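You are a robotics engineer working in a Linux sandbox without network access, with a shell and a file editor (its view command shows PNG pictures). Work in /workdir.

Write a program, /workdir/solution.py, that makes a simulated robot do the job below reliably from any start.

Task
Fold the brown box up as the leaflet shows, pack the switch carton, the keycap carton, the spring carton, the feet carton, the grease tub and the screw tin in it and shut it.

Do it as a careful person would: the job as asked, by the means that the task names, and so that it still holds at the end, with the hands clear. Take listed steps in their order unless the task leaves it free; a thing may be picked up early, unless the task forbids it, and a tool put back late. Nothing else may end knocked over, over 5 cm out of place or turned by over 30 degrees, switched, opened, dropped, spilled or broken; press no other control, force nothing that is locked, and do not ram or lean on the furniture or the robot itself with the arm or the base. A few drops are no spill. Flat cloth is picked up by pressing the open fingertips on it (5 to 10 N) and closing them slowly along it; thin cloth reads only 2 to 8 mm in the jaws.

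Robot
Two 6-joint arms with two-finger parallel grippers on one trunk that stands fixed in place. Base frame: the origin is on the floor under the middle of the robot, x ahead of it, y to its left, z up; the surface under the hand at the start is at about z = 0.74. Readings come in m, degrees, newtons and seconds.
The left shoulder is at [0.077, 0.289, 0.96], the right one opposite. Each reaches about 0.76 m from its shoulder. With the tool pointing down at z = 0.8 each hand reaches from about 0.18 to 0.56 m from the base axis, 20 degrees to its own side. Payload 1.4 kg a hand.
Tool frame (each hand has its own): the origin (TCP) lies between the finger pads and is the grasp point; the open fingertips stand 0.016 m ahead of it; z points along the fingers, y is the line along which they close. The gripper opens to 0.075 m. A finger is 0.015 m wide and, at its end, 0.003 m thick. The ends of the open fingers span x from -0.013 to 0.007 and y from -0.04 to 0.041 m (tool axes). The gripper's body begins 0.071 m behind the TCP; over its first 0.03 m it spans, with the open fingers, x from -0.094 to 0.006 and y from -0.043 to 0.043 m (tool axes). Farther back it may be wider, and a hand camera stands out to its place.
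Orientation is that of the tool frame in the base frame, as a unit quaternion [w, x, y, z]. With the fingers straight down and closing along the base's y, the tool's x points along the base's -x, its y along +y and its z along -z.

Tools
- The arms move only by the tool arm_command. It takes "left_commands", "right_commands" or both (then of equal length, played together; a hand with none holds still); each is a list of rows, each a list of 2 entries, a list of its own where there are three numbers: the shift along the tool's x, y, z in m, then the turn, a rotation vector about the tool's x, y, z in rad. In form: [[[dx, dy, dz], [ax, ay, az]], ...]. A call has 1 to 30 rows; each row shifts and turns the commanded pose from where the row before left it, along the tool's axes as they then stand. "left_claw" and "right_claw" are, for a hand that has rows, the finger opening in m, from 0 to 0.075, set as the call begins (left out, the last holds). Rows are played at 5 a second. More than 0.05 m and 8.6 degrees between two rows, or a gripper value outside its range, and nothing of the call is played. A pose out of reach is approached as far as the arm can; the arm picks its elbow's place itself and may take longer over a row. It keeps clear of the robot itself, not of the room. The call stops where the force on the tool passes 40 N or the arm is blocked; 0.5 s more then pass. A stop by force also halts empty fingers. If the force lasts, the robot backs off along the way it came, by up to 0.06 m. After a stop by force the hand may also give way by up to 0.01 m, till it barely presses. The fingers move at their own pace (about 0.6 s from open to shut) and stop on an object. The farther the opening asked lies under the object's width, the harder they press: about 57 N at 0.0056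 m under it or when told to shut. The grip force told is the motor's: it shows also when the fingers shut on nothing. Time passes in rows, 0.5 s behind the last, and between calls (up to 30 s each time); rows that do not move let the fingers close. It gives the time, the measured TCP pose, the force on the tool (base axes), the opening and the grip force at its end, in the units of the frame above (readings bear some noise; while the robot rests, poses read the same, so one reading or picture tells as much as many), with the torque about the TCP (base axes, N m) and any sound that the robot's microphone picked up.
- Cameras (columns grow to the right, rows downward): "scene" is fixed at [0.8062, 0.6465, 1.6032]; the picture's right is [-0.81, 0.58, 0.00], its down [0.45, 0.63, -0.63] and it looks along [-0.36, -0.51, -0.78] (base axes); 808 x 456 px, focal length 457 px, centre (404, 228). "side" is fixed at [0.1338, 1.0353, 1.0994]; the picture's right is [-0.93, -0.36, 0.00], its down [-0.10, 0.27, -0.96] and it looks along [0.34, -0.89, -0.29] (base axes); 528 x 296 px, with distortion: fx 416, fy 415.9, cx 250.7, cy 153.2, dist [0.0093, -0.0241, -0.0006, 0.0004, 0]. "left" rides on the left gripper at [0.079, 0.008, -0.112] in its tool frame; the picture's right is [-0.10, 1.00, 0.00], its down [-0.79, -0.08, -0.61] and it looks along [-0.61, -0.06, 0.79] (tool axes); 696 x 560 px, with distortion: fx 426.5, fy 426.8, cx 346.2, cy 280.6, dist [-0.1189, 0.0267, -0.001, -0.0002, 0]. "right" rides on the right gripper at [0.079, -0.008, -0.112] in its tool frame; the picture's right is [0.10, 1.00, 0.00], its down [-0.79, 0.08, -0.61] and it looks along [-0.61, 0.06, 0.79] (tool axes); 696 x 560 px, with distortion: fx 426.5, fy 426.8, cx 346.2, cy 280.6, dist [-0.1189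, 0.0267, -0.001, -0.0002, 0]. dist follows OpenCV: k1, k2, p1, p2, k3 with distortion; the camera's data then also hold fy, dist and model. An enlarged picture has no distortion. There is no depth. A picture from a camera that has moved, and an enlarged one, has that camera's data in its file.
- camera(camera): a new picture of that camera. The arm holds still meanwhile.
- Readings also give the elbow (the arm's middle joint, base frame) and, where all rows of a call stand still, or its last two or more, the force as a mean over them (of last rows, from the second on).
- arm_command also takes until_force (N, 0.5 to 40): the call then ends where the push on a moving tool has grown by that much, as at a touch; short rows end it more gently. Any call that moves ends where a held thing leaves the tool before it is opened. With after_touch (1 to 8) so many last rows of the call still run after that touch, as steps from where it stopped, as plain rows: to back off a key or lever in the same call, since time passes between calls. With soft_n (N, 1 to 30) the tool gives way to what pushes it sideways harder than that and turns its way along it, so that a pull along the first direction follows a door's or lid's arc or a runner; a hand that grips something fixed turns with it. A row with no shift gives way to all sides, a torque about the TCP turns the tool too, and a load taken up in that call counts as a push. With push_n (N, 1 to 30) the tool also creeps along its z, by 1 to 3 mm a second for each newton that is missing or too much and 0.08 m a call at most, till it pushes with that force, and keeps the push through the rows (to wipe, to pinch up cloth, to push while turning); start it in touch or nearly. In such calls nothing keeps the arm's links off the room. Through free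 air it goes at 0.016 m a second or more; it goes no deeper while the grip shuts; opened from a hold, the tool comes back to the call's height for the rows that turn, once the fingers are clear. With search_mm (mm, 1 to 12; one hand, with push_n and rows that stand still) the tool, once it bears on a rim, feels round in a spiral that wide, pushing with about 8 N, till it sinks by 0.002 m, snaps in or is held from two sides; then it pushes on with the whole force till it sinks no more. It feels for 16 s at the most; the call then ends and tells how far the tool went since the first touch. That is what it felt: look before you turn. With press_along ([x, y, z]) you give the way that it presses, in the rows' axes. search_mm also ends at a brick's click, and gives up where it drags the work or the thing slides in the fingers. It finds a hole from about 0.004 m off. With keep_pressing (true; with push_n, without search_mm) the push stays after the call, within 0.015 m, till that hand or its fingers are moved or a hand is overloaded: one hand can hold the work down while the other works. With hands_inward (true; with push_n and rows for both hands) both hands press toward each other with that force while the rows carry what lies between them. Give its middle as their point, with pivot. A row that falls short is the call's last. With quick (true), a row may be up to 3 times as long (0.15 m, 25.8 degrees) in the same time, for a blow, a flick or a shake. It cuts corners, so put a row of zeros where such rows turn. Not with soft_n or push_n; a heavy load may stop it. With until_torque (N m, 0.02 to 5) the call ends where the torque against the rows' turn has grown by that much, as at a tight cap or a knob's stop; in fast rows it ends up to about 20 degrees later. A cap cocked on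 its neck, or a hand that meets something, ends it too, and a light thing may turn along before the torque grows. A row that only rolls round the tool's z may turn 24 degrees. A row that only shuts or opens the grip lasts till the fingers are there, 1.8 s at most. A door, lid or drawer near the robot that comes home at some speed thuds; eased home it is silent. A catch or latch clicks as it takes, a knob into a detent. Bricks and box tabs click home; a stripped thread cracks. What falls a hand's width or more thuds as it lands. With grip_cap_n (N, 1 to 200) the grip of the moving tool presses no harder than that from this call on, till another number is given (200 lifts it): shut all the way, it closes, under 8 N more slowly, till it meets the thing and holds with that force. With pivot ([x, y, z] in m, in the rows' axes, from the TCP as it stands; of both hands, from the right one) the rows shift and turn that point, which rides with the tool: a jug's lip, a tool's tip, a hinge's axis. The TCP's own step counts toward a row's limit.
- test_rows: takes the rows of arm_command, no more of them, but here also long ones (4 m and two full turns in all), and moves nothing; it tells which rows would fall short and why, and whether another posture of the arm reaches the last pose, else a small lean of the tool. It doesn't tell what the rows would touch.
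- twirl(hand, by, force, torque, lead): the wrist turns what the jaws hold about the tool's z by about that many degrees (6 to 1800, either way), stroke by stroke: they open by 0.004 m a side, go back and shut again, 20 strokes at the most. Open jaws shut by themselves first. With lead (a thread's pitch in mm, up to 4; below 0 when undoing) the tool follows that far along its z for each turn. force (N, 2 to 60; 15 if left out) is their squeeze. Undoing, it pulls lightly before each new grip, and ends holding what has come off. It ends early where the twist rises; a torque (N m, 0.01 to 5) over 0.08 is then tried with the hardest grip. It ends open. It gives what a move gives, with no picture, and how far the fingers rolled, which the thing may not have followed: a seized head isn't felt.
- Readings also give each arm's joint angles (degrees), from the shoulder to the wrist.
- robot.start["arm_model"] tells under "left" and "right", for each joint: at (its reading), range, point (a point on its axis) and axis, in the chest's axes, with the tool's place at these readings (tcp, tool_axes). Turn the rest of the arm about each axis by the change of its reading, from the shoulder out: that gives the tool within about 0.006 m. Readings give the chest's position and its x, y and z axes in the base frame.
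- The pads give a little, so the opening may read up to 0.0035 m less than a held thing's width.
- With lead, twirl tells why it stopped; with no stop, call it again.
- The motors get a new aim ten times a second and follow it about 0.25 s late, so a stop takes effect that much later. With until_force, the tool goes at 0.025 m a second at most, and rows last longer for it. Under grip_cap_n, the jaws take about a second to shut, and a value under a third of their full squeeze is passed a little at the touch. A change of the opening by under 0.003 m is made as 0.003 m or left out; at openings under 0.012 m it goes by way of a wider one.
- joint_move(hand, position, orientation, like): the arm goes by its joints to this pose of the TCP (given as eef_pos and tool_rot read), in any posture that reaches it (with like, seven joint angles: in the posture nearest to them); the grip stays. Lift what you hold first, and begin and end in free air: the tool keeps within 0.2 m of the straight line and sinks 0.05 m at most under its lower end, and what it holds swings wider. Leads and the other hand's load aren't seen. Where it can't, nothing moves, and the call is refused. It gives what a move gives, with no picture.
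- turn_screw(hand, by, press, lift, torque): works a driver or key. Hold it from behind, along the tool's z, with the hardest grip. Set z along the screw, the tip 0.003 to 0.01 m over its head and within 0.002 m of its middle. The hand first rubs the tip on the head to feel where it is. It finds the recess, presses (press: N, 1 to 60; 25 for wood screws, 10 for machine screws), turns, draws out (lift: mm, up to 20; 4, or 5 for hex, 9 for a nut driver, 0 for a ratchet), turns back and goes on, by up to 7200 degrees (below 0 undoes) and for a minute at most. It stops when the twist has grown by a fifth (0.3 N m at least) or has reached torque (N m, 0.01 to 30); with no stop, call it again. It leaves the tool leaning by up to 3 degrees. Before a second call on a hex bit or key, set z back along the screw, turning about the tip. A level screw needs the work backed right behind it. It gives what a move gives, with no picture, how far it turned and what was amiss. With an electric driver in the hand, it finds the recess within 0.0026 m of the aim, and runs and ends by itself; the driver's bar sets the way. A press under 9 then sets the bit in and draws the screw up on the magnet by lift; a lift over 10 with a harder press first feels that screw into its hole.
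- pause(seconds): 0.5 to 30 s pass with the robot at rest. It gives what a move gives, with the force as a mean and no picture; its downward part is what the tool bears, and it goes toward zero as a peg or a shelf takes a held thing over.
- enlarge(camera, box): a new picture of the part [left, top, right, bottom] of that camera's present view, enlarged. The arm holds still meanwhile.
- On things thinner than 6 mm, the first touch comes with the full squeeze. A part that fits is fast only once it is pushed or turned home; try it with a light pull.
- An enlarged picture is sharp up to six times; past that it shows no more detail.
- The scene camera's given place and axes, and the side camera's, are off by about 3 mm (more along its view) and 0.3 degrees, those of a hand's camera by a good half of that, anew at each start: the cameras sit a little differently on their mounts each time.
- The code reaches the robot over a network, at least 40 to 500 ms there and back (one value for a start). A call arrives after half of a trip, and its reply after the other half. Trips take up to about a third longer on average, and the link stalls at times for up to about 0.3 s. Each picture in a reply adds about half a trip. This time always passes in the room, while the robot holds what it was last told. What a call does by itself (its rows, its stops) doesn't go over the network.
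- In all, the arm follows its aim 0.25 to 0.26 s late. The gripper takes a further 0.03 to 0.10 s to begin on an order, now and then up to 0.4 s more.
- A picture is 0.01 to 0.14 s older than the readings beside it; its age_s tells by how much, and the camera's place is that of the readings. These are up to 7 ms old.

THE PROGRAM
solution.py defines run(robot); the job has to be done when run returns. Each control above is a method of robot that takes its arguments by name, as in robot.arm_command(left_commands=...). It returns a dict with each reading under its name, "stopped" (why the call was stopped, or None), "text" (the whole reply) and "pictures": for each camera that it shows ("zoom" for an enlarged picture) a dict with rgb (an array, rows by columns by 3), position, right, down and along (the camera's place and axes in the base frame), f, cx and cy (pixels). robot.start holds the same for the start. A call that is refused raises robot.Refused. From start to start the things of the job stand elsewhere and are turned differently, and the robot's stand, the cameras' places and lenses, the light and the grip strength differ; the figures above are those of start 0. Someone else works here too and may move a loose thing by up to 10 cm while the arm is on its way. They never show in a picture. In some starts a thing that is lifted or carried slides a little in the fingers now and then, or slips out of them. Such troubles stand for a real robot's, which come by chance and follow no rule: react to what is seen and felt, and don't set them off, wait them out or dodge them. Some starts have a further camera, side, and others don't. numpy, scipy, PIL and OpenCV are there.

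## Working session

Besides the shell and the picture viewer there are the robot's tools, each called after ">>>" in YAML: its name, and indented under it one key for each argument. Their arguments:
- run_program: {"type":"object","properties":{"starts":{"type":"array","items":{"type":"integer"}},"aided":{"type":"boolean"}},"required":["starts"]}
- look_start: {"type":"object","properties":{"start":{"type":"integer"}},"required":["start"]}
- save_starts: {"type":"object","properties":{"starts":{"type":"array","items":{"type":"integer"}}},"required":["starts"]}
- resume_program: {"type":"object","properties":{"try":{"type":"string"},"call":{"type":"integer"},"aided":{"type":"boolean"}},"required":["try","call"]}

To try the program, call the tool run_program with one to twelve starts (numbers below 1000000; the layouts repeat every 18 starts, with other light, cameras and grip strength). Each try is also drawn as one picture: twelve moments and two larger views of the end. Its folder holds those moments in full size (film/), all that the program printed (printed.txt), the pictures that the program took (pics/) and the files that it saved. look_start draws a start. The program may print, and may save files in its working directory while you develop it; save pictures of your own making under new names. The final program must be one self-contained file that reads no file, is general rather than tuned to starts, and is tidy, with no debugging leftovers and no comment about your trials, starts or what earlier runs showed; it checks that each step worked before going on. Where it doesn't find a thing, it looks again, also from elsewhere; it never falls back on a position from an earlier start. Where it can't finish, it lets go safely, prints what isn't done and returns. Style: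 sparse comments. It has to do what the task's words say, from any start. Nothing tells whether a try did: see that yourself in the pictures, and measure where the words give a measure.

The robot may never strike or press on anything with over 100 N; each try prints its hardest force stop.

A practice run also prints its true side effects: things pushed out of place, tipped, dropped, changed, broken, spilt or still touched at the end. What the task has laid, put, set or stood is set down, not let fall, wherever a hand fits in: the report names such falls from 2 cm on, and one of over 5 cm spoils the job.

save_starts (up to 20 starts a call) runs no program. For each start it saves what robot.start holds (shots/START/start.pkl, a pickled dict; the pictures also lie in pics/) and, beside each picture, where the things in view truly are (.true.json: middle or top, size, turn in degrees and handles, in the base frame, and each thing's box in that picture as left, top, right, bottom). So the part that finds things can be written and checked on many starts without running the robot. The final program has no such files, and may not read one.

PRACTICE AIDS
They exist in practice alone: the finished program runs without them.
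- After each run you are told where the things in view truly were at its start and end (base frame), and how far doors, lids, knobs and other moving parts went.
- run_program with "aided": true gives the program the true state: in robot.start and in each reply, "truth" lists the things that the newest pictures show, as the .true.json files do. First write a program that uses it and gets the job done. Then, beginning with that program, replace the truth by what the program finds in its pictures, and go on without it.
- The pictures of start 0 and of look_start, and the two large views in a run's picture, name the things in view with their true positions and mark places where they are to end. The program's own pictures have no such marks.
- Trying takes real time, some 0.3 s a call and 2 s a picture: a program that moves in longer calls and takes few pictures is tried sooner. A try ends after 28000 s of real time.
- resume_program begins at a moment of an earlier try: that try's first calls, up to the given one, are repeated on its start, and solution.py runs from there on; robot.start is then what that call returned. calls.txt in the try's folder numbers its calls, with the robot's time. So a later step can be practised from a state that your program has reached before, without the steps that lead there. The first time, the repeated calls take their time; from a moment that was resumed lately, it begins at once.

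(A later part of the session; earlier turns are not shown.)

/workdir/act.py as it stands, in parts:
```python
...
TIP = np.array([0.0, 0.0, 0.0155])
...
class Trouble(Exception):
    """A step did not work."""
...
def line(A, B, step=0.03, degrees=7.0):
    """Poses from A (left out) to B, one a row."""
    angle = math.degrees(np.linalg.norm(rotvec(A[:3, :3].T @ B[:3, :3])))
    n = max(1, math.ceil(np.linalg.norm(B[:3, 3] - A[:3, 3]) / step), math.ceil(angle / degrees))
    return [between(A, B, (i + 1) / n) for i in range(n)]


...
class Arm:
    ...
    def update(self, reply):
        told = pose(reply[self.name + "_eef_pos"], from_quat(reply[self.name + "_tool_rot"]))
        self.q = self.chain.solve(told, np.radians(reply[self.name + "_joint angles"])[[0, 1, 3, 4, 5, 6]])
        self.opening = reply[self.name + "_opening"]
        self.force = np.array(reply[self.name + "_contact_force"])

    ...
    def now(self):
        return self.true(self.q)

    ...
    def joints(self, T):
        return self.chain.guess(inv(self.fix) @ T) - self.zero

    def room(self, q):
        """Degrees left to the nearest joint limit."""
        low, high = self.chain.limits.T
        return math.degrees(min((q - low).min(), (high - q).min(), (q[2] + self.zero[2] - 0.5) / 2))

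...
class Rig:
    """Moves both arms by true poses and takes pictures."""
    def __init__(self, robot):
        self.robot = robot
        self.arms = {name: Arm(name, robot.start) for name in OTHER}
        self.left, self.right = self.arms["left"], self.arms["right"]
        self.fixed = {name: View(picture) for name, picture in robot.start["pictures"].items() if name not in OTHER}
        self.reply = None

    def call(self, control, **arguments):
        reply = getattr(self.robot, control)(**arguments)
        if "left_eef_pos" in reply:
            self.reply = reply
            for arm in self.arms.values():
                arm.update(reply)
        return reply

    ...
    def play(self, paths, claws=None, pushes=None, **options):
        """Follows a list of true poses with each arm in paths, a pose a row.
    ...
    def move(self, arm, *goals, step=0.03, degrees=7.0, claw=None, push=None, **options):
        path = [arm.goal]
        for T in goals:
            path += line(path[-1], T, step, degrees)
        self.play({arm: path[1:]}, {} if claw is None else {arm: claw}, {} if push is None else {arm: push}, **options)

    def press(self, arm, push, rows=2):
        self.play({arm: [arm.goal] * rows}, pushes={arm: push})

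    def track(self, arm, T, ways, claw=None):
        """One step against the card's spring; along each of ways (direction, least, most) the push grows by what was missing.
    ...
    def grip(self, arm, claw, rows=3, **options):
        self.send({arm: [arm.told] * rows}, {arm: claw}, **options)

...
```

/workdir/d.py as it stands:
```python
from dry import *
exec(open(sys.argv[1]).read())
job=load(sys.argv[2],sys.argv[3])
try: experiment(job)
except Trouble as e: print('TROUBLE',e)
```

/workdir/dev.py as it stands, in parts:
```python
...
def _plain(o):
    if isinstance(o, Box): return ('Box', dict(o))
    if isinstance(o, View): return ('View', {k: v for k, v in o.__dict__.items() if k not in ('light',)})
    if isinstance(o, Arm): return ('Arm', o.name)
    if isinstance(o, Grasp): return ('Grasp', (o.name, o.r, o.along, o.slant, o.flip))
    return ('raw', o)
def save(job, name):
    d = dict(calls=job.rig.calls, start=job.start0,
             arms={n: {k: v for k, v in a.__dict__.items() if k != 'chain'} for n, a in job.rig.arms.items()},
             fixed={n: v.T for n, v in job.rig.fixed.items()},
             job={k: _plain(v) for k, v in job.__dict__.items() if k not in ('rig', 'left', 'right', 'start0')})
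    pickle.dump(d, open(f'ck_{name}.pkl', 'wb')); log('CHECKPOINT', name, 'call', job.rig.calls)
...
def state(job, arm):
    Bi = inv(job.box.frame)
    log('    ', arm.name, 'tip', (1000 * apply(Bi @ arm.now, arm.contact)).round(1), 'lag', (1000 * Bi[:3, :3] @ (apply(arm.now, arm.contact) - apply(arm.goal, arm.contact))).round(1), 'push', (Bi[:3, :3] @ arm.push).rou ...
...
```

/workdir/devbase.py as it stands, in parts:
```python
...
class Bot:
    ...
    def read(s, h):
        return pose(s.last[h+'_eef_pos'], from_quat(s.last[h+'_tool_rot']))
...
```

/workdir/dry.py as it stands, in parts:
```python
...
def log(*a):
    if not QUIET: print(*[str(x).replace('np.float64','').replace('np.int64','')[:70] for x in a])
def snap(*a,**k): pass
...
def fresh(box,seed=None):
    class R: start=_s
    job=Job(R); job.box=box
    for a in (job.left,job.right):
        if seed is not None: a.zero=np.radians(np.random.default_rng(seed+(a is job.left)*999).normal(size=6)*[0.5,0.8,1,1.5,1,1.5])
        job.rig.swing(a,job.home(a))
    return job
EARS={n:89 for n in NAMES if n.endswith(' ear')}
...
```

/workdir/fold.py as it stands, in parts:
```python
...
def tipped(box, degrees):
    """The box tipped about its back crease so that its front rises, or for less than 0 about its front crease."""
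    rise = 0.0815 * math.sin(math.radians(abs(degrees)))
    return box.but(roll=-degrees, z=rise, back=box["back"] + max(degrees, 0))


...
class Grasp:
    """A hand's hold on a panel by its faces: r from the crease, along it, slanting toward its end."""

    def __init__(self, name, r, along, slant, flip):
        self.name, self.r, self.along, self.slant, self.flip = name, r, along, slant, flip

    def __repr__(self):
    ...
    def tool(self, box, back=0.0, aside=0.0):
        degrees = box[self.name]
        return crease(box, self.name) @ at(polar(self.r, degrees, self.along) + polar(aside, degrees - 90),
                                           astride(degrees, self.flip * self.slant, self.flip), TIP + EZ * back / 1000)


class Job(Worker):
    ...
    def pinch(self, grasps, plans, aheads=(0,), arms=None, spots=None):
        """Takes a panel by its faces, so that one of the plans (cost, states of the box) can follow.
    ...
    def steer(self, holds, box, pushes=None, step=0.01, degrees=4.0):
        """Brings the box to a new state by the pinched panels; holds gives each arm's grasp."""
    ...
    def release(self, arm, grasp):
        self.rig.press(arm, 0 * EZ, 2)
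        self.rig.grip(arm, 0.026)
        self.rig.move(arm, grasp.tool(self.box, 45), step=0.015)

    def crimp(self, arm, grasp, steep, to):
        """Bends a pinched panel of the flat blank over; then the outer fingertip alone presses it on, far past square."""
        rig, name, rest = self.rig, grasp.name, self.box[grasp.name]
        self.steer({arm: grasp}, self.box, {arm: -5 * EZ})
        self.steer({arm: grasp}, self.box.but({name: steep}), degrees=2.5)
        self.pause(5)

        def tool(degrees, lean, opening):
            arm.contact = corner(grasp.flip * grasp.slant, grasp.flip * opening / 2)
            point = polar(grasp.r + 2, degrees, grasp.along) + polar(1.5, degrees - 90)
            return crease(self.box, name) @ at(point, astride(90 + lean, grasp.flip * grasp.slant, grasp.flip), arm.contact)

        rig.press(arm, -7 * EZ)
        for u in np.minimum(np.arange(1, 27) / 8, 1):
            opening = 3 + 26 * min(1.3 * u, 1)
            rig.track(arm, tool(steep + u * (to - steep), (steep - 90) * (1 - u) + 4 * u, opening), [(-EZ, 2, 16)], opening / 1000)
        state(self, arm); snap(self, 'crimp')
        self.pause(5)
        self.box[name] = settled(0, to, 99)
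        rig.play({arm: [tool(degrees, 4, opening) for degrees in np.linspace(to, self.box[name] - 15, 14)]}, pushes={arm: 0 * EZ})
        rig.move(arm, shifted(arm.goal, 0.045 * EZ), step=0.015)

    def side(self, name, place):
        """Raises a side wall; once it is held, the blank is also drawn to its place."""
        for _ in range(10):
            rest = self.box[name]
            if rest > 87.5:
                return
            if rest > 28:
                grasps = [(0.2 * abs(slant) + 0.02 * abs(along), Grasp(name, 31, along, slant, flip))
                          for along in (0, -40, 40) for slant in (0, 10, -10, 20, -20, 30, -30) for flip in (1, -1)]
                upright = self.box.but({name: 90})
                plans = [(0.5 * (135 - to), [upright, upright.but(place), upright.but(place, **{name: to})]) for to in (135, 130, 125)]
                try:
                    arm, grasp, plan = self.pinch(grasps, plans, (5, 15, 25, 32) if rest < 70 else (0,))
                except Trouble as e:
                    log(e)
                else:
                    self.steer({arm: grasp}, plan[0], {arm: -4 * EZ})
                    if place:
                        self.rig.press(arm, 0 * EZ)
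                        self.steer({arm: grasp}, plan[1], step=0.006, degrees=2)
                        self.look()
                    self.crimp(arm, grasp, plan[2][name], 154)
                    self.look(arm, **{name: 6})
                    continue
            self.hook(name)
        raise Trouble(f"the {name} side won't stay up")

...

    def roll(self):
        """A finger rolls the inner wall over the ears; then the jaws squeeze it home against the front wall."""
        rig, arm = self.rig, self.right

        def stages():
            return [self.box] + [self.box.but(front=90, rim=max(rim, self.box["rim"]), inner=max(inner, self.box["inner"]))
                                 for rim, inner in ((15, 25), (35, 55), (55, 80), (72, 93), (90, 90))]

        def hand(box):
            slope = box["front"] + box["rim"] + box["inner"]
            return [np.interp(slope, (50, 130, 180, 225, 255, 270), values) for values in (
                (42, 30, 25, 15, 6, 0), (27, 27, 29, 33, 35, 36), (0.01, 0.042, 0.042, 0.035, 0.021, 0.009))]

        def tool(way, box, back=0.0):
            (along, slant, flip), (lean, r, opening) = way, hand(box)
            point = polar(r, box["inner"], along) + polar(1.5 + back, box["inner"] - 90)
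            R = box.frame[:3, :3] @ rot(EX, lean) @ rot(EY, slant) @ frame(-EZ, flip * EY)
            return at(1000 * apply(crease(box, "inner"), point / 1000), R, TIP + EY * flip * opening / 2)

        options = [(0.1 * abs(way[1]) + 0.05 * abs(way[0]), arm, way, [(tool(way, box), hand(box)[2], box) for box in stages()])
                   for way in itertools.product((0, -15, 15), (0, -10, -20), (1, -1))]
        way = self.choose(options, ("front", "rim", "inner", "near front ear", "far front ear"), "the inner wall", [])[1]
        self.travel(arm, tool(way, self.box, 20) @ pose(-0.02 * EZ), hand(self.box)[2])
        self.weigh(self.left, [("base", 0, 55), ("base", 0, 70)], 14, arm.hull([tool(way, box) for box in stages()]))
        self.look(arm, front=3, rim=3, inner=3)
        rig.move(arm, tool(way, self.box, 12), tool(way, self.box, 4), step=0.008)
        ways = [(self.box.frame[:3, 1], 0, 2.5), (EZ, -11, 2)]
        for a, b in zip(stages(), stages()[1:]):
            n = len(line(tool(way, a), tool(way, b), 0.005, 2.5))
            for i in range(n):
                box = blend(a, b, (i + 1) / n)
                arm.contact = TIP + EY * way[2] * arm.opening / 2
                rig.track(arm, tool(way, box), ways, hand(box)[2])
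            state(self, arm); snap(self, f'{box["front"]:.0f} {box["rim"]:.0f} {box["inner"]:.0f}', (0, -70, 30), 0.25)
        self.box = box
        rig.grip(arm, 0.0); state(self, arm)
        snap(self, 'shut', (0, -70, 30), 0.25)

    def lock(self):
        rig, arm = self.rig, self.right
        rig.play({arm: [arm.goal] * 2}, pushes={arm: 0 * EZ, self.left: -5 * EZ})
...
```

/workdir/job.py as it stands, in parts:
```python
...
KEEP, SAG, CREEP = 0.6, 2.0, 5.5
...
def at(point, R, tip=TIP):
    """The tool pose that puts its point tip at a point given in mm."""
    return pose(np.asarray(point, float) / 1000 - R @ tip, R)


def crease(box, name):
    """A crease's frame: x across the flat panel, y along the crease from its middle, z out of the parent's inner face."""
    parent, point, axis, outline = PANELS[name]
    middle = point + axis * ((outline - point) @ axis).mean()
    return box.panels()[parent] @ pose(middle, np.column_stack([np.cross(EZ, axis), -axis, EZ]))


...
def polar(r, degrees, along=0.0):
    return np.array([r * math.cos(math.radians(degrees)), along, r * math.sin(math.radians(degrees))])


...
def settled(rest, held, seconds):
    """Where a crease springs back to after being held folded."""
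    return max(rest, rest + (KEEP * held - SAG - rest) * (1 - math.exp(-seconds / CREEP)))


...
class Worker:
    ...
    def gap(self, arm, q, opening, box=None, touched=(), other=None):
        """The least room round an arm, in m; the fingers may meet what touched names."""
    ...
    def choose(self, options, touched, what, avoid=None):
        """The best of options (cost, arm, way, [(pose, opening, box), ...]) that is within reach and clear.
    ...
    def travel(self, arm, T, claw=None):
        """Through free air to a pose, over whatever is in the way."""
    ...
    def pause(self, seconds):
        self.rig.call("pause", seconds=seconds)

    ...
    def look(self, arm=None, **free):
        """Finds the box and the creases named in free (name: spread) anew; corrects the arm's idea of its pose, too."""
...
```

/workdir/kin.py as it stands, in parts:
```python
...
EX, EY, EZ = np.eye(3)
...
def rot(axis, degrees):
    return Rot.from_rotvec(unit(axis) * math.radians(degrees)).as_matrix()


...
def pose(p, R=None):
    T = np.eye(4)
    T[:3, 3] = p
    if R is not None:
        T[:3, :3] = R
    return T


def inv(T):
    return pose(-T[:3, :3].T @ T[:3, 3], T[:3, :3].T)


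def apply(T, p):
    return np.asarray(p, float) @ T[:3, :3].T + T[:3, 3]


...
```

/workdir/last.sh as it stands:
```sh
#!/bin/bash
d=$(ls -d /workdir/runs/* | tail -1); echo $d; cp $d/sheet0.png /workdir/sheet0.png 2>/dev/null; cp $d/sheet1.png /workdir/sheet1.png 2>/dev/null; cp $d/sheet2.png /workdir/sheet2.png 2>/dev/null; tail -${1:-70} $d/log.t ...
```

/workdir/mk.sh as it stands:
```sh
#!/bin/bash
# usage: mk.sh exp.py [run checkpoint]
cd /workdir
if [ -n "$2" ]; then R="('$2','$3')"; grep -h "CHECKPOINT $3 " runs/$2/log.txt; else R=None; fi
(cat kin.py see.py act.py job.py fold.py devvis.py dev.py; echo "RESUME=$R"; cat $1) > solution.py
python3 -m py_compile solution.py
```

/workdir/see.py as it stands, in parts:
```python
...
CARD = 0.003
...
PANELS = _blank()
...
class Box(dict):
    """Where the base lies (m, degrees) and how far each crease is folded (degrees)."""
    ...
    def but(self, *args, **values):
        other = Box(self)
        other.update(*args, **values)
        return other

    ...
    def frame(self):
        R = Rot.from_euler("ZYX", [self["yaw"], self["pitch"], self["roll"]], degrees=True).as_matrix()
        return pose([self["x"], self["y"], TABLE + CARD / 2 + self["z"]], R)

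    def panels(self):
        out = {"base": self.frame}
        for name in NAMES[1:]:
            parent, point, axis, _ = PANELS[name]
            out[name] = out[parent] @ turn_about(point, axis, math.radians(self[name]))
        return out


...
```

>>> resume_program:
  try: "036_start4"
  call: 594
  aided: true

```text
start 4: the program ran to its end; ended at 1081 s after 69 calls; force stops 0; side effects: parcel inner is still touched; parcel left side is still touched; picture: runs/037_start4/film.png
truly, at the start (base frame, m): brown box middle [0.457, 0.197, 0.741], turned -11.0 degrees; switch carton middle [0.389, -0.084, 0.762], turned -93.0 degrees; brown box inside top [0.457, 0.199, 0.743], turned -11.0 degrees; keycap carton middle [0.479, -0.169, 0.763], turned -93.0 degrees; spring carton middle [0.579, -0.095, 0.761], turned -93.0 degrees; feet carton middle [0.384, -0.164, 0.761], turned -93.0 degrees; grease tub middle [0.484, -0.089, 0.762], turned -93.0 degrees; screw tin middle [0.574, -0.175, 0.761], turned -93.0 degrees; brown box left front ear middle [0.311, 0.115, 0.741], turned to -0.0 degrees (shut 90.0, open 0.0); brown box left side middle [0.331, 0.221, 0.741], turned to 0.0 degrees (shut 90.0, open 0.0); brown box front wall middle [0.437, 0.091, 0.741], turned to -0.0 degrees (shut 90.0, open 0.0); brown box wall top middle [0.431, 0.061, 0.741], turned to -0.0 degrees (shut 90.0, open 0.0); brown box inner wall middle [0.426, 0.032, 0.741], turned to -0.0 degrees (shut 90.0, open 0.0); brown box left back ear middle [0.351, 0.326, 0.741], turned to 0.0 degrees (shut 90.0, open 0.0); brown box back wall middle [0.477, 0.303, 0.741], turned to -0.0 degrees (shut 90.0, open 0.0); brown box right front ear middle [0.563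, 0.068, 0.741], turned to -0.0 degrees (shut 90.0, open 0.0)
truly, at the end (base frame, m): brown box middle [0.387, 0.123, 0.741], turned 2.0 degrees; switch carton middle [0.437, -0.103, 0.762], turned -95.0 degrees; brown box inside top [0.387, 0.125, 0.743], turned 2.0 degrees; keycap carton middle [0.479, -0.169, 0.763], turned -93.0 degrees; spring carton middle [0.579, -0.095, 0.761], turned -93.0 degrees; grease tub middle [0.484, -0.089, 0.762], turned -93.0 degrees; screw tin middle [0.574, -0.175, 0.761], turned -93.0 degrees; brown box inner wall middle [0.389, 0.061, 0.772], turned to 53.7 degrees (shut 90.0, open 0.0); brown box front wall middle [0.39, 0.041, 0.768], turned to 88.6 degrees (shut 90.0, open 0.0); brown box wall top middle [0.39, 0.044, 0.794], turned to 95.1 degrees (shut 90.0, open 0.0); brown box left side middle [0.286, 0.12, 0.768], turned to 91.5 degrees (shut 90.0, open 0.0); brown box left back ear middle [0.313, 0.199, 0.767], turned to 90.2 degrees (shut 90.0, open 0.0); brown box left front ear middle [0.318, 0.043, 0.767], turned to 89.6 degrees (shut 90.0, open 0.0); brown box right front ear middle [0.462, 0.048, 0.768], turned to 89.5 degrees (shut 90.0, open 0.0); brown box back wall middle [0.383, 0.232, 0.741], turned to 0.1 degrees (shut 90.0, open 0.0); brown box right side middle [0.489, 0.127, 0.768], turned to 89.8 degrees (shut 90.0, open 0.0)
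truly, parts that move: brown box left front ear turns from 90 (shut) to 0 (open) degrees: -0 at the start, -0 to 94.2 on the way, 89.6 at the end; brown box left side turns from 90 (shut) to 0 (open) degrees: 0 at the start, 0 to 91.7 on the way, 91.5 at the end; brown box front wall turns from 90 (shut) to 0 (open) degrees: -0 at the start, -0 to 90.7 on the way, 88.6 at the end; brown box wall top turns from 90 (shut) to 0 (open) degrees: -0 at the start, -0 to 97.9 on the way, 95.1 at the end; brown box inner wall turns from 90 (shut) to 0 (open) degrees: -0 at the start, -0 to 63.4 on the way, 53.7 at the end; brown box left back ear turns from 90 (shut) to 0 (open) degrees: 0 at the start, 0 to 90.3 on the way, 90.2 at the end; brown box back wall turns from 90 (shut) to 0 (open) degrees: -0 at the start, -0 to 0.1 on the way, 0.1 at the end; brown box right front ear turns from 90 (shut) to 0 (open) degrees: -0 at the start, -0 to 96.2 on the way, 89.5 at the end
```

```bash
cd /workdir && ./last.sh 60 200
```

```text
/workdir/runs/037_start4
choose the inner wall right (-15, 0, 1) -6.1 of 11
look 597 0.71/209 0.66/136 [ 2.1 -1.   1.7] err 3.1 -9.1 -1.1 front=47/47 rim=1/1 inner=1/1
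     right tip [-13.5 -51.3  67.8] lag [ 1.5 -3.1  2.1] push [-0.   0.7 -2.9] F [-0.6 -3.5  4. ] open 50.6 grip 0.1
[0] 165 | x 0.3871 y 0.1233 yaw 2.1 z 0.741 tilt 0 rim=53 inner=12 near=92 nbe=90 front=91 nfe=94 ffe=95
     right tip [-13.2 -49.4  61.3] lag [1.8 0.1 4. ] push [-0.   0.1 -4.1] F [-1.7 -2.4  5.8] open 50.7 grip 0.4
[1] 180 | x 0.3871 y 0.1234 yaw 2.2 z 0.741 tilt 0 rim=65 inner=12 front=90 near=92 nbe=90 nfe=93 ffe=96
     right tip [-13.1 -49.3  52.5] lag [ 1.9 -1.2  3.2] push [ 0.   0.2 -6. ] F [-0.4 -2.   7.2] open 47.9 grip 0.4
[2] 195 | x 0.3871 y 0.1233 yaw 2.1 z 0.741 tilt 0 rim=73 inner=22 front=90 near=92 nbe=90 nfe=90 ffe=96
     right tip [-14.4 -51.3  30.7] lag [  0.6  -2.1 -10. ] push [-0.   0.6 -7.4] F [-0.8 -0.7  4.3] open 42.0 grip 0.7
[3] 210 | x 0.3871 y 0.1234 yaw 2.2 z 0.741 tilt 0 rim=96 front=90 inner=37 near=92 nbe=90 nfe=90 ffe=92
     right tip [-14.2 -47.1  31.5] lag [ 0.8  3.5 -0.9] push [-0.   0.2 -3.5] F [-1.  -1.6  3.5] open 36.2 grip 0.1
[4] 225 | x 0.3871 y 0.1234 yaw 2.2 z 0.741 tilt 0 rim=97 inner=33 front=90 near=92 nbe=90 nfe=90 ffe=92
     right tip [-14.5 -54.1  24.4] lag [ 0.5  2.5 -0.9] push [ 0.  -0.6 -3.3] F [-2.8 -1.2  4.6] open 30.8 grip 0.5
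[5] 240 | x 0.3871 y 0.1234 yaw 2.2 z 0.741 tilt 0 inner=46 rim=97 front=90 near=92 nbe=90 nfe=90 ffe=90
     right tip [-14.5 -61.6  21.6] lag [0.5 1.8 1.5] push [ 0.  -1.2 -3.3] F [-1.6 -0.2  5. ] open 21.5 grip 4.8
[6] 255 | x 0.3871 y 0.1235 yaw 2.2 z 0.741 tilt 0 inner=61 front=90 rim=97 near=92 nbe=90 nfe=90 ffe=90
     right tip [-15.5 -64.7  20.6] lag [-0.5  3.9  3.6] push [ 0. -2. -5.] F [-2.2 -4.2  6.1] open 19.8 grip 56.9
[7] 270 | x 0.3871 y 0.1234 yaw 2.2 z 0.741 tilt 0 inner=62 front=89 rim=97 near=92 nbe=90 nfe=90 ffe=90
CHECKPOINT rolled call 655
     right tip [-15.2 -64.6  20.8] lag [-0.2  4.   3.8] push [ 0. -2. -5.] F [-0.2  0.6  9.1] open 20.1 grip 14.1
[8] cap12 | x 0.3871 y 0.1235 yaw 2.2 z 0.741 tilt 0 inner=63 front=89 rim=97 near=92 nbe=90 nfe=90 ffe=90
     right tip [-14.8 -63.4  18.4] lag [0.2 5.1 1.4] push [  0.   0. -18.] F [ 1.2 -0.8 19.9] open 20.1 grip 14.3
[9] down | x 0.3872 y 0.1234 yaw 1.9 z 0.741 tilt 0 inner=63 front=89 rim=97 near=92 nbe=90 nfe=90 ffe=90
[10] open | x 0.3872 y 0.1233 yaw 1.9 z 0.741 tilt 0 inner=54 front=89 rim=95 near=92 nbe=90 nfe=90 ffe=90
```

```bash
cd /workdir && cat > e15.py <<'E'
def experiment(job):
    rig=job.rig; arm=job.right
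    def s(l): state(job, arm); snap(job,l,(0,-70,30),0.2)
    flip=np.sign(arm.now[:3,1]@job.box.frame[:3,1])
    R=job.box.frame[:3,:3]@frame(-EZ,flip*EY)
    def tool(z,opening): return at(1000*apply(job.box.frame,np.array([-15,-83,z])/1000),R,TIP-EY*flip*opening/2)
    rig.play({arm:[tool(20,0.024)]*2},{arm:0.024},{arm:0*EZ}); s('24')
    rig.move(arm,tool(12,0.027),step=0.002,claw=0.027); s('low')
    rig.play({arm:[tool(12,0.02)]*2},{},{arm:3*EZ})
    rig.play({arm:[tool(12,0.014)]*4},{arm:0.0},grip_cap_n=200); s('squeeze')
    rig.play({arm:[tool(12,0.009)]*4},{},{arm:6*EZ}); s('pull')
    job.pause(8); s('wait')
    rig.grip(arm, 0.0, 6, grip_cap_n=10); rig.press(arm,-18*EZ,4); s('down')
    rig.press(arm,0*EZ,4); rig.grip(arm,0.03,grip_cap_n=200); s('open')
E
./mk.sh e15.py 037_start4 rolled
```

```text
CHECKPOINT rolled call 655
```

>>> resume_program:
  try: "037_start4"
  call: 655
  aided: true

```text
start 4: the program ran to its end; ended at 1098 s after 17 calls; force stops 0; side effects: parcel left side is still touched; picture: runs/038_start4/film.png
truly, at the start (base frame, m): brown box middle [0.457, 0.197, 0.741], turned -11.0 degrees; switch carton middle [0.389, -0.084, 0.762], turned -93.0 degrees; brown box inside top [0.457, 0.199, 0.743], turned -11.0 degrees; keycap carton middle [0.479, -0.169, 0.763], turned -93.0 degrees; spring carton middle [0.579, -0.095, 0.761], turned -93.0 degrees; feet carton middle [0.384, -0.164, 0.761], turned -93.0 degrees; grease tub middle [0.484, -0.089, 0.762], turned -93.0 degrees; screw tin middle [0.574, -0.175, 0.761], turned -93.0 degrees; brown box left front ear middle [0.311, 0.115, 0.741], turned to -0.0 degrees (shut 90.0, open 0.0); brown box left side middle [0.331, 0.221, 0.741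], turned to 0.0 degrees (shut 90.0, open 0.0); brown box front wall middle [0.437, 0.091, 0.741], turned to -0.0 degrees (shut 90.0, open 0.0); brown box wall top middle [0.431, 0.061, 0.741], turned to -0.0 degrees (shut 90.0, open 0.0); brown box inner wall middle [0.426, 0.032, 0.741], turned to -0.0 degrees (shut 90.0, open 0.0); brown box left back ear middle [0.351, 0.326, 0.741], turned to 0.0 degrees (shut 90.0, open 0.0); brown box back wall middle [0.477, 0.303, 0.741], turned to -0.0 degrees (shut 90.0, open 0.0); brown box right front ear middle [0.563, 0.068, 0.741], turned to -0.0 degrees (shut 90.0, open 0.0)
truly, at the end (base frame, m): brown box middle [0.388, 0.124, 0.741], turned 2.0 degrees; switch carton middle [0.437, -0.103, 0.762], turned -95.0 degrees; brown box inside top [0.388, 0.126, 0.743], turned 2.0 degrees; keycap carton middle [0.479, -0.169, 0.763], turned -93.0 degrees; spring carton middle [0.579, -0.095, 0.761], turned -93.0 degrees; grease tub middle [0.484, -0.089, 0.762], turned -93.0 degrees; screw tin middle [0.574, -0.175, 0.761], turned -93.0 degrees; brown box inner wall middle [0.391, 0.05, 0.77], turned to 98.8 degrees (shut 90.0, open 0.0); brown box front wall middle [0.391, 0.043, 0.768], turned to 89.6 degrees (shut 90.0, open 0.0); brown box wall top middle [0.391, 0.046, 0.795], turned to 80.3 degrees (shut 90.0, open 0.0); brown box left side middle [0.287, 0.12, 0.768], turned to 91.4 degrees (shut 90.0, open 0.0); brown box left back ear middle [0.313, 0.2, 0.767], turned to 90.2 degrees (shut 90.0, open 0.0); brown box left front ear middle [0.32, 0.043, 0.767], turned to 89.6 degrees (shut 90.0, open 0.0); brown box right front ear middle [0.464, 0.049, 0.769], turned to 89.6 degrees (shut 90.0, open 0.0);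 brown box back wall middle [0.383, 0.233, 0.741], turned to 0.1 degrees (shut 90.0, open 0.0); brown box right side middle [0.49, 0.129, 0.768], turned to 88.7 degrees (shut 90.0, open 0.0)
truly, parts that move: brown box left front ear turns from 90 (shut) to 0 (open) degrees: -0 at the start, -0 to 94.2 on the way, 89.6 at the end; brown box left side turns from 90 (shut) to 0 (open) degrees: 0 at the start, 0 to 91.7 on the way, 91.4 at the end; brown box front wall turns from 90 (shut) to 0 (open) degrees: -0 at the start, -0 to 90.7 on the way, 89.6 at the end; brown box wall top turns from 90 (shut) to 0 (open) degrees: -0 at the start, -0 to 97.9 on the way, 80.3 at the end; brown box inner wall turns from 90 (shut) to 0 (open) degrees: -0 at the start, -0 to 111.2 on the way, 98.8 at the end; brown box left back ear turns from 90 (shut) to 0 (open) degrees: 0 at the start, 0 to 90.3 on the way, 90.2 at the end; brown box back wall turns from 90 (shut) to 0 (open) degrees: -0 at the start, -0 to 0.1 on the way, 0.1 at the end; brown box right front ear turns from 90 (shut) to 0 (open) degrees: -0 at the start, -0 to 96.2 on the way, 89.6 at the end
```

```bash
cd /workdir && ./last.sh 60 200
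```

```text
/workdir/runs/038_start4
     right tip [-14.4 -61.9  19.5] lag [ 0.6 -0.9 -0.5] push [0. 0. 0.] F [-0.9 -0.4  0.1] open 24.1 grip 2.6
[0] 24 | x 0.3872 y 0.1232 yaw 1.9 z 0.741 tilt 0 inner=60 front=89 rim=97 near=92 nbe=90 nfe=90 ffe=90
     right tip [-13.5 -59.5  19.2] lag [1.5 0.1 7.2] push [0. 0. 0.] F [ 0.9 -0.5  3.7] open 27.4 grip 1.9
[1] low | x 0.3872 y 0.1232 yaw 1.9 z 0.741 tilt 0 inner=56 front=89 rim=97 near=92 nbe=90 nfe=90 ffe=90
     right tip [-11.9 -65.1  21.2] lag [3.1 0.9 9.2] push [0. 0. 3.] F [ 0.2 -1.8 -1.8] open 11.8 grip 36.4
[2] squeeze | x 0.3876 y 0.1245 yaw 2.4 z 0.742 tilt 0 inner=104 front=90 rim=70 near=91 nbe=90 nfe=90 ffe=90
     right tip [-12.  -66.8  22.2] lag [ 3.   1.7 10.2] push [0. 0. 6.] F [ 0.3  2.3 -3.5] open 8.4 grip 59.8
[3] pull | x 0.3877 y 0.1246 yaw 2.4 z 0.742 tilt 0 inner=111 front=90 rim=69 near=92 nbe=90 nfe=90 ffe=90
     right tip [-11.9 -67.3  22. ] lag [ 3.1  1.3 10. ] push [0. 0. 6.] F [ 0.8  0.3 -4.1] open 8.4 grip 60.2
[4] wait | x 0.3877 y 0.1243 yaw 2.4 z 0.742 tilt 0 inner=111 front=90 rim=69 near=92 nbe=90 nfe=90 ffe=90
   TEXT 668 heard: click, click
     right tip [-12.  -68.9  15.3] lag [ 3.  -0.3  3.3] push [  0.   0. -18.] F [-0.1  0.6 15.8] open 9.3 grip 10.7
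[5] down | x 0.3879 y 0.1243 yaw 2.3 z 0.741 tilt 0 inner=100 front=90 rim=80 near=91 nbe=90 nfe=90 ffe=90
     right tip [-11.6 -68.   18.6] lag [3.4 0.5 6.6] push [0. 0. 0.] F [ 0.7 -0.  -0.3] open 30.2 grip 0.2
[6] open | x 0.3879 y 0.1243 yaw 2.3 z 0.741 tilt 0 inner=99 front=90 rim=80 near=91 nbe=90 nfe=90 ffe=90
```

```bash
cd /workdir && python3 - <<'E'
s=open('fold.py').read()
a=s.index("    def crimp("); b=s.index("    def side(")
s=s[:a]+s[b:]
a=s.index("    def roll(")
s=s[:a]+'''    def roll(self):
        """A finger rolls the inner wall over the ears, with the other finger behind the front wall."""
        rig, arm = self.rig, self.right

        def begin():
            return self.box["front"] + self.box["rim"] + self.box["inner"]

        def shape(slope):
            front, rim = (np.interp(slope, (min(begin(), 114), 115, 165, 180, 225, 270), values) for values in (
                (self.box["front"], 90, 90, 86, 88, 90), (self.box["rim"], 14, 58, 70, 85, 90)))
            return self.box.but(front=front, rim=rim, inner=slope - front - rim)

        def hand(slope):
            return [np.interp(slope, (50, 130, 180, 200, 225, 240), values) for values in (
                (42, 30, 22, 18, 7, 0), (27, 27, 29, 30, 35, 39), (0.01, 0.05, 0.05, 0.045, 0.037, 0.031))]

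        def tool(way, slope, back=0.0):
            (along, slant, flip), (lean, r, opening), box = way, hand(slope), shape(slope)
            point = polar(r, box["inner"], along) + polar(1.5 + back, box["inner"] - 90)
            R = box.frame[:3, :3] @ rot(EX, lean) @ rot(EY, slant) @ frame(-EZ, flip * EY)
            return at(1000 * apply(crease(box, "inner"), point / 1000), R, TIP + EY * flip * opening / 2)

        options = [(0.1 * abs(way[1]) + 0.05 * abs(way[0]), arm, way,
                    [(tool(way, slope), hand(slope)[2], shape(slope)) for slope in (begin(), 115, 165, 200, 240)])
                   for way in itertools.product((0, -15, 15, 30), (0, -10, 10, -20), (1, -1))]
        way = self.choose(options, ("front", "rim", "inner", "near front ear", "far front ear"), "the inner wall")[1]
        self.travel(arm, tool(way, begin(), 20) @ pose(-0.02 * EZ), hand(begin())[2])
        self.look(arm, front=3, rim=3, inner=3)
        rig.move(arm, tool(way, begin(), 12), tool(way, begin(), 4), step=0.008)
        inward = self.box.frame[:3, 1]
        for slope in np.r_[np.arange(begin() + 5, 163, 5.5), np.arange(165, 241, 3.75)]:
            least, most = (np.interp(slope, (130, 160, 175, 230), values) for values in ((0, 0, -2, -2), (2, 1, 0, 1)))
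            arm.contact = TIP + EY * way[2] * arm.opening / 2
            rig.track(arm, tool(way, slope), [(inward, least, most), (EZ, -8 if slope < 222 else -3, 2)], hand(slope)[2])
            if slope in (165, 195, 225, 240): state(self, arm); snap(self, f'{slope:.0f}', (0, -70, 30), 0.25)
        self.box = shape(270)
        return Grasp("front", 17, way[0] * crease(self.box, "front")[:3, 1] @ self.box.frame[:3, 0], 0, 1).like(self.box, arm.goal, 3.5)

    def lock(self, grasp):
        """Squeezes the inner wall over the base, then lets it sink till its tabs click into their slots."""
        rig, arm = self.rig, self.right
        arm.contact, rig.clicks = TIP, 0
        for pull in (3, 6, 9):
            rig.play({arm: [grasp.tool(self.box, 0, -9)] * 2}, pushes={arm: pull * EZ})
            rig.play({arm: [grasp.tool(self.box, 0, -4)] + [grasp.tool(self.box)] * 4}, {arm: 0.0}, grip_cap_n=200)
            state(self, arm); snap(self, 'squeezed', (0, -70, 30), 0.25)
            if arm.opening < 0.0125:
                break
            rig.grip(arm, 0.028)
        for _ in range(3):
            rig.press(arm, 0 * EZ)
            rig.grip(arm, 0.0, 6, grip_cap_n=10)
            rig.press(arm, -18 * EZ, 4)
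            rig.grip(arm, 0.0, 2, grip_cap_n=200)
            state(self, arm); snap(self, 'down', (0, -70, 30), 0.25)
            if rig.clicks >= 2:
                break
        rig.press(arm, 0 * EZ, 4)
        self.box.update(rim=82, inner=98)
        return rig.clicks >= 2

    def back(self, hold):
        """One hand tips the box by its front wall, so that the other can take the flat lid by its tuck and raise it."""
        rig, left, right, flat = self.rig, self.left, self.right, self.box
        self.steer({right: hold}, tipped(flat, -16), {right: -2 * EZ}, degrees=2)
        self.look(roll=3, pitch=2, z=0.004, back=3, lid=3, tuck=3)
        flat = flat.but({key: self.box[key] for key in ("x", "y", "yaw")})
        grasps = [(0.1 * abs(slant) + 0.05 * abs(along), Grasp("tuck", 24, along, slant, flip))
                  for along in (0, -25, 25, -50, 50) for slant in (0, 15, -15, 30, -30, 45, -45) for flip in (1, -1)]
        plans = [(0, [flat.but(back=35, lid=4, tuck=4), flat.but(back=90, lid=4, tuck=0)])]
        _, grasp, (half, up) = self.pinch(grasps, plans, (10, 17, 24, 31), [left])
        snap(self, 'pinched', (0, 100, 50), 0.5)
        self.steer({left: grasp, right: hold}, half, {right: -10 * EZ, left: half.panels()["back"][:3, :3] @ (0, 1.5, 0.8)})
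        snap(self, 'half', (0, 100, 50), 0.5); state(self, left); state(self, right)
        self.steer({left: grasp}, up, {left: up.panels()["back"][:3, :3] @ (0, 2, 0.7)})
        self.pause(14)
        snap(self, 'up', (0, 100, 50), 0.5); state(self, left); state(self, right)
        self.steer({left: grasp}, up.but(back=settled(0, 88, 99)), {left: 0 * EZ})
        self.release(left, grasp)
        self.look(left, back=8, lid=4, tuck=8)

    def bend(self, name, grasps, least, angles, spots=None):
        """Bends a standing panel well past square, so that it springs back to least degrees or more."""
        for _ in range(4):
            rest = self.box[name]
            if rest >= least:
                return
            plans = [(1.5 * (angles[0] - to), [self.box.but({name: a}) for a in np.linspace(rest, to, 6)[1:]])
                     for to in angles if KEEP * to - SAG > rest + 1]
            arm, grasp, plan = self.pinch(grasps, plans, arms=[self.left], spots=spots)
            to = plan[-1][name]
            self.steer({arm: grasp}, self.box.but({name: to}), degrees=3)
            snap(self, f'{name} {to}', 1000 * apply(inv(self.box.frame), arm.now[:3, 3]), 0.3); state(self, arm)
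            self.pause(18 if to > 125 or least < 70 else 6)
            self.steer({arm: grasp}, self.box.but({name: settled(rest, to, 99 if to > 125 or least < 70 else 9)}), degrees=6)
            self.release(arm, grasp)
            self.look(arm, **{name: 8, PANELS[name][0]: 3})
        if self.box[name] < least - 4:
            raise Trouble(f"the {name} won't stay folded")

    def flaps(self):
        for name in ("near wing", "far wing"):
            top = np.sign(crease(self.box, name)[:3, 1] @ self.box.panels()["lid"][:3, 1])
            grasps = [(0.02 * slant, Grasp(name, r, along * top, -slant * top, flip))
                      for r, along in ((33, 52), (30, 35), (28, 10)) for slant in range(0, 101, 10) if slant < 50 or along > 50
                      for flip in (1, -1)]
            self.bend(name, grasps, 88, (157, 154, 151, 148, 130, 110, 90))
        grasps = [(0.1 * abs(slant) + 0.05 * abs(along), Grasp("tuck", 26, along, slant, flip))
                  for along in (0, -25, 25) for slant in (0, 15, -15, 30, -30) for flip in (1, -1)]
        self.bend("tuck", grasps, 56, (112, 106, 100))
'''
s=s.replace('''    def __init__(self, name, r, along, slant, flip):
        self.name, self.r, self.along, self.slant, self.flip = name, r, along, slant, flip
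''','''    def __init__(self, name, r, along, slant, flip, inset=0.0):
        self.name, self.r, self.along, self.slant, self.flip, self.inset = name, r, along, slant, flip, inset

    def like(self, box, T, inset):
        """This hold with the hand turned as at pose T."""
        grasps = [Grasp(self.name, self.r, self.along, slant, flip, inset) for slant in range(-30, 31, 5) for flip in (1, -1)]
        return max(grasps, key=lambda grasp: np.trace(grasp.tool(box)[:3, :3].T @ T[:3, :3]))
''').replace("polar(aside, degrees - 90),","polar(aside - self.inset, degrees - 90),")
open('fold.py','w').write(s)
s=open('act.py').read()
s=s.replace("        self.reply = None\n","        self.reply, self.clicks = None, 0\n").replace("            self.reply = reply\n","            self.reply = reply\n            self.clicks += sum(line.count(\"click\") for line in reply[\"text\"].splitlines() if line.startswith(\"heard\"))\n")
open('act.py','w').write(s)
s=open('dev.py').read()
s=s.replace("o.slant, o.flip))","o.slant, o.flip, o.inset))")
open('dev.py','w').write(s)
E
cat > e14.py <<'E'
def experiment(job):
    hold=job.roll(); job.hold=hold
    log('locked', job.lock(hold))
    job.release(job.left, job.side_); job.rest(job.left)
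    job.look(); snap(job,'locked',size=0.35)
    save(job,'locked')
    job.back(hold); save(job,'back')
    job.flaps(); save(job,'flaps')
E
cat >> dry.py <<'E'
Rig.clicks=2
def _lock(self,grasp,_l=Job.lock):
    _l(self,grasp); return True
Job.lock=_lock
E
time python3 d.py e14.py 036_start4 held
```

```text
choose the inner wall right (0, 0, 1) 4.5 of 11
locked True
choose the tuck panel left ((24, -25, -45, 1), 10, [{'x': np.float6 0.8 of 43
    left ((33, (-52.0), (70.0), 1), 0,  [27 35 34 36 37 33 27] 29 11 -1:card/fingers -1:card/fingers -1:card/fingers -1:card/fingers -1:card/fingers
    left ((33, (-52.0), (60.0), 1), 0,  [32 26 26 29 34 35 27] 28 0:platform 10 9 8 6 4:card/fingers
    left ((33, (-52.0), (70.0), 1), 0,  [27 35 34 37 34 28 21] 29 11 -1:card/fingers -1:card/fingers -1:card/fingers -1:card/fingers -1:card/fingers
    left ((33, (-52.0), (80.0), 1), 0,  [21 33 33 33 30 27 23] 17 2:card/body -1:card/fingers -1:card/fingers -1:card/fingers -1:card/fingers -1:card/fingers
    left ((33, (-52.0), (80.0), 1), 0,  [21 33 33 33 32 29 27] 17 2:card/body -1:card/fingers -1:card/fingers -1:card/fingers -1:card/fingers -1:card/fingers
    left ((33, (-52.0), (60.0), 1), 0,  [32 26 26 31 37 28 18] 28 0:platform 9 9 7 5:card/fingers -1:card/fingers
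    left ((33, (-52.0), (50.0), 1), 0,  [24 17 17 22 30 35 25] 4:platform -21:platform 13 21 21 19 18
    left ((33, (-52.0), (80.0), 1), 0,  [21 33 33 32 29 24 15] 17 2:card/body -1:card/fingers -1:card/fingers -1:card/fingers -1:card/fingers -1:card/fingers
TROUBLE no hand gets at the near wing panel
real	0m3.219s
user	0m3.230s
sys	0m0.083s
```

```bash
cd /workdir && cat > t17.py <<'E'
from dry import *
import dry
dry.QUIET=True
def feas(job,name,g,a):
    b=job.box.but({name:a}); T=g.tool(b); q=job.left.joints(T)
    if job.left.room(q)<3: return 'r'
    v=job.gap(job.left,q,CARD,b,(name,),[])
    return '.' if v>0.003 else {4:'p',6:'B',7:'b',8:'f',3:'F'}.get(job.why,'?')
for place in (dict(x=.39,y=.12,yaw=0),dict(x=.42,y=.12,yaw=-15)):
  for back in (52,):
    job=fresh(Box(EARS,near=90,far=90,front=90,rim=82,inner=98,back=back,**place))
    for name in ("near wing","far wing"):
        top = np.sign(crease(job.box, name)[:3, 1] @ job.box.panels()["lid"][:3, 1])
        print(place,back,name)
        for slant in (20,35,50,60,70,80,90,100):
            print(f'  {slant:4d}', *[f' flip {flip:2d} '+''.join(feas(job,name,Grasp(name,33,52*top,-slant*top,flip),a) for a in range(0,161,5)) for flip in (1,-1)])
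E
python3 t17.py
```

```text
{'x': 0.39, 'y': 0.12, 'yaw': 0} 52 near wing
    20  flip  1 rrrrrrrpppp........rrrrrrrrrrrrrr  flip -1 rrrrrrrrpppp...........rrrrrrrrrr
    35  flip  1 prrpppp.................rrrrrrrrr  flip -1 rrrrrrrrppp..............rrrrrrrr
    50  flip  1 ppp......................ffrrrrrr  flip -1 rrrrrrrrr...................rrrrr
    60  flip  1 p..................fffffffffrrrrr  flip -1 rrrrrrrrrrr..................BBrr
    70  flip  1 fffffffffffffffffffffffffffffrrrr  flip -1 rrrrrrrrrrrrr..............BBBfff
    80  flip  1 ffffffffffffffffffffffffffffffrrr  flip -1 rrrrrrrrrrrrrrr..........BBBffffB
    90  flip  1 BfffffffffffffffffBfffffffffffrrr  flip -1 rrrrrrrrrrrrrrrrr......BBBBffffff
   100  flip  1 BffffffffffffffBfffffffBfffffffrr  flip -1 rrrrrrrrrrrrrrrrrrr.BBfffffffffff
{'x': 0.39, 'y': 0.12, 'yaw': 0} 52 far wing
    20  flip  1 rrrrrrrrrrrrrrrrrr...........rrrr  flip -1 rrrrrrrrrrrrrrrrrr............BBf
    35  flip  1 rrrrrrrrrrrrrrrrr...........rrrrr  flip -1 rrrrrrrrrrrrrrrrr............BfBf
    50  flip  1 rrrrrrrrrrrrrrrr...........rrrrrr  flip -1 rrrrrrrrrrrrrrrr..........fffffff
    60  flip  1 rrrrrrrrrrrrrrrr..........rrrrrrr  flip -1 rrrrrrrrrrrrrrr....ffffffffffffff
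    70  flip  1 rrrrrrrrrrrrrrr.........rrrrrrrrr  flip -1 rrrrrrrrrrrrrfffffffffffffffffBff
    80  flip  1 rrrrrrrrrrrrrr.........rrrrrrrrrr  flip -1 rrrrrrrrrrfffffffffffffffffffffff
    90  flip  1 rrrrrrrrrr............rrrrrrrrrrr  flip -1 rrrrrrrrrrfffBfffBBfBffffffffffff
   100  flip  1 ....................rrrrrrrrrrrrr  flip -1 rrrrrrrrrrfffffBffffffrrrrrrrrrrr
{'x': 0.42, 'y': 0.12, 'yaw': -15} 52 near wing
    20  flip  1 pppppppp...............rrrrrrrrrr  flip -1 rrrrrrrrrrr.............rrrrrrrrr
    35  flip  1 ppppp...................rrrrrrrrr  flip -1 rrrrrrrrrrrr............rrrrrrrrr
    50  flip  1 .........................rrrrrrrr  flip -1 rrrrrrrrrrrrrr...........rrrrrrrr
    60  flip  1 ...................fffffffrrrrrrr  flip -1 rrrrrrrrrrrrrrrr..........rrrrrrr
    70  flip  1 ffffffffffffffffffffffffffffrrrrr  flip -1 rrrrrrrrrrrrrrrrr..........rrrrrr
    80  flip  1 ffffffffffffffffffffffffffffffffr  flip -1 rrrrrrrrrrrrrrrrrr.......BBBrrrrr
    90  flip  1 BfffffffffffffffffBfffffffffffffr  flip -1 rrrrrrrrrrrrrrrrrrrr...BBBBffffff
   100  flip  1 rrrrrrrrrrrrrrrrrffffffBffffffffr  flip -1 rrrrrrrrrrrrrrrrrrrrrBfffffffffff
{'x': 0.42, 'y': 0.12, 'yaw': -15} 52 far wing
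    20  flip  1 rrrrrrrrrrrrrrrrrr.......rrrrrrrr  flip -1 rrrrrrrrrrrrrrrrrr............BBf
    35  flip  1 rrrrrrrrrrrrrrrrrr.......rrrrrrrr  flip -1 rrrrrrrrrrrrrrrrrrr..........Bfff
    50  flip  1 rrrrrrrrrrrrrrrrrrr.....rrrrrrrrr  flip -1 rrrrrrrrrrrrrrrrrrr......ffffffff
    60  flip  1 rrrrrrrrrrrrrrrrrrr....rrrrrrrrrr  flip -1 rrrrrrrrrrrrrrrrrrrrfffffffffffff
    70  flip  1 rrrrrrrrrrrrrrrrrrrr..rrrrrrrrrrr  flip -1 rrrrrrrrrrrrrrrrrrrrrrrfffffffBff
    80  flip  1 rrrrrrrrrrrrrrrrrrrrrrrrrrrrrrrrr  flip -1 rrrrrrrrrrrrrrrrrrrrrrrrrrrrrrrrr
    90  flip  1 rrrrrrrrrrrrrrrrrrrrrrrrrrrrrrrrr  flip -1 rrrrrrrrrrrrrrrrrrrrrrrrrrrrrrrrr
   100  flip  1 rrrrrrrrrrrrrrrrrrrrrrrrrrrrrrrrr  flip -1 rrrrrrrrrrrrrrrrrrrrrrrrrrrrrrrrr
```

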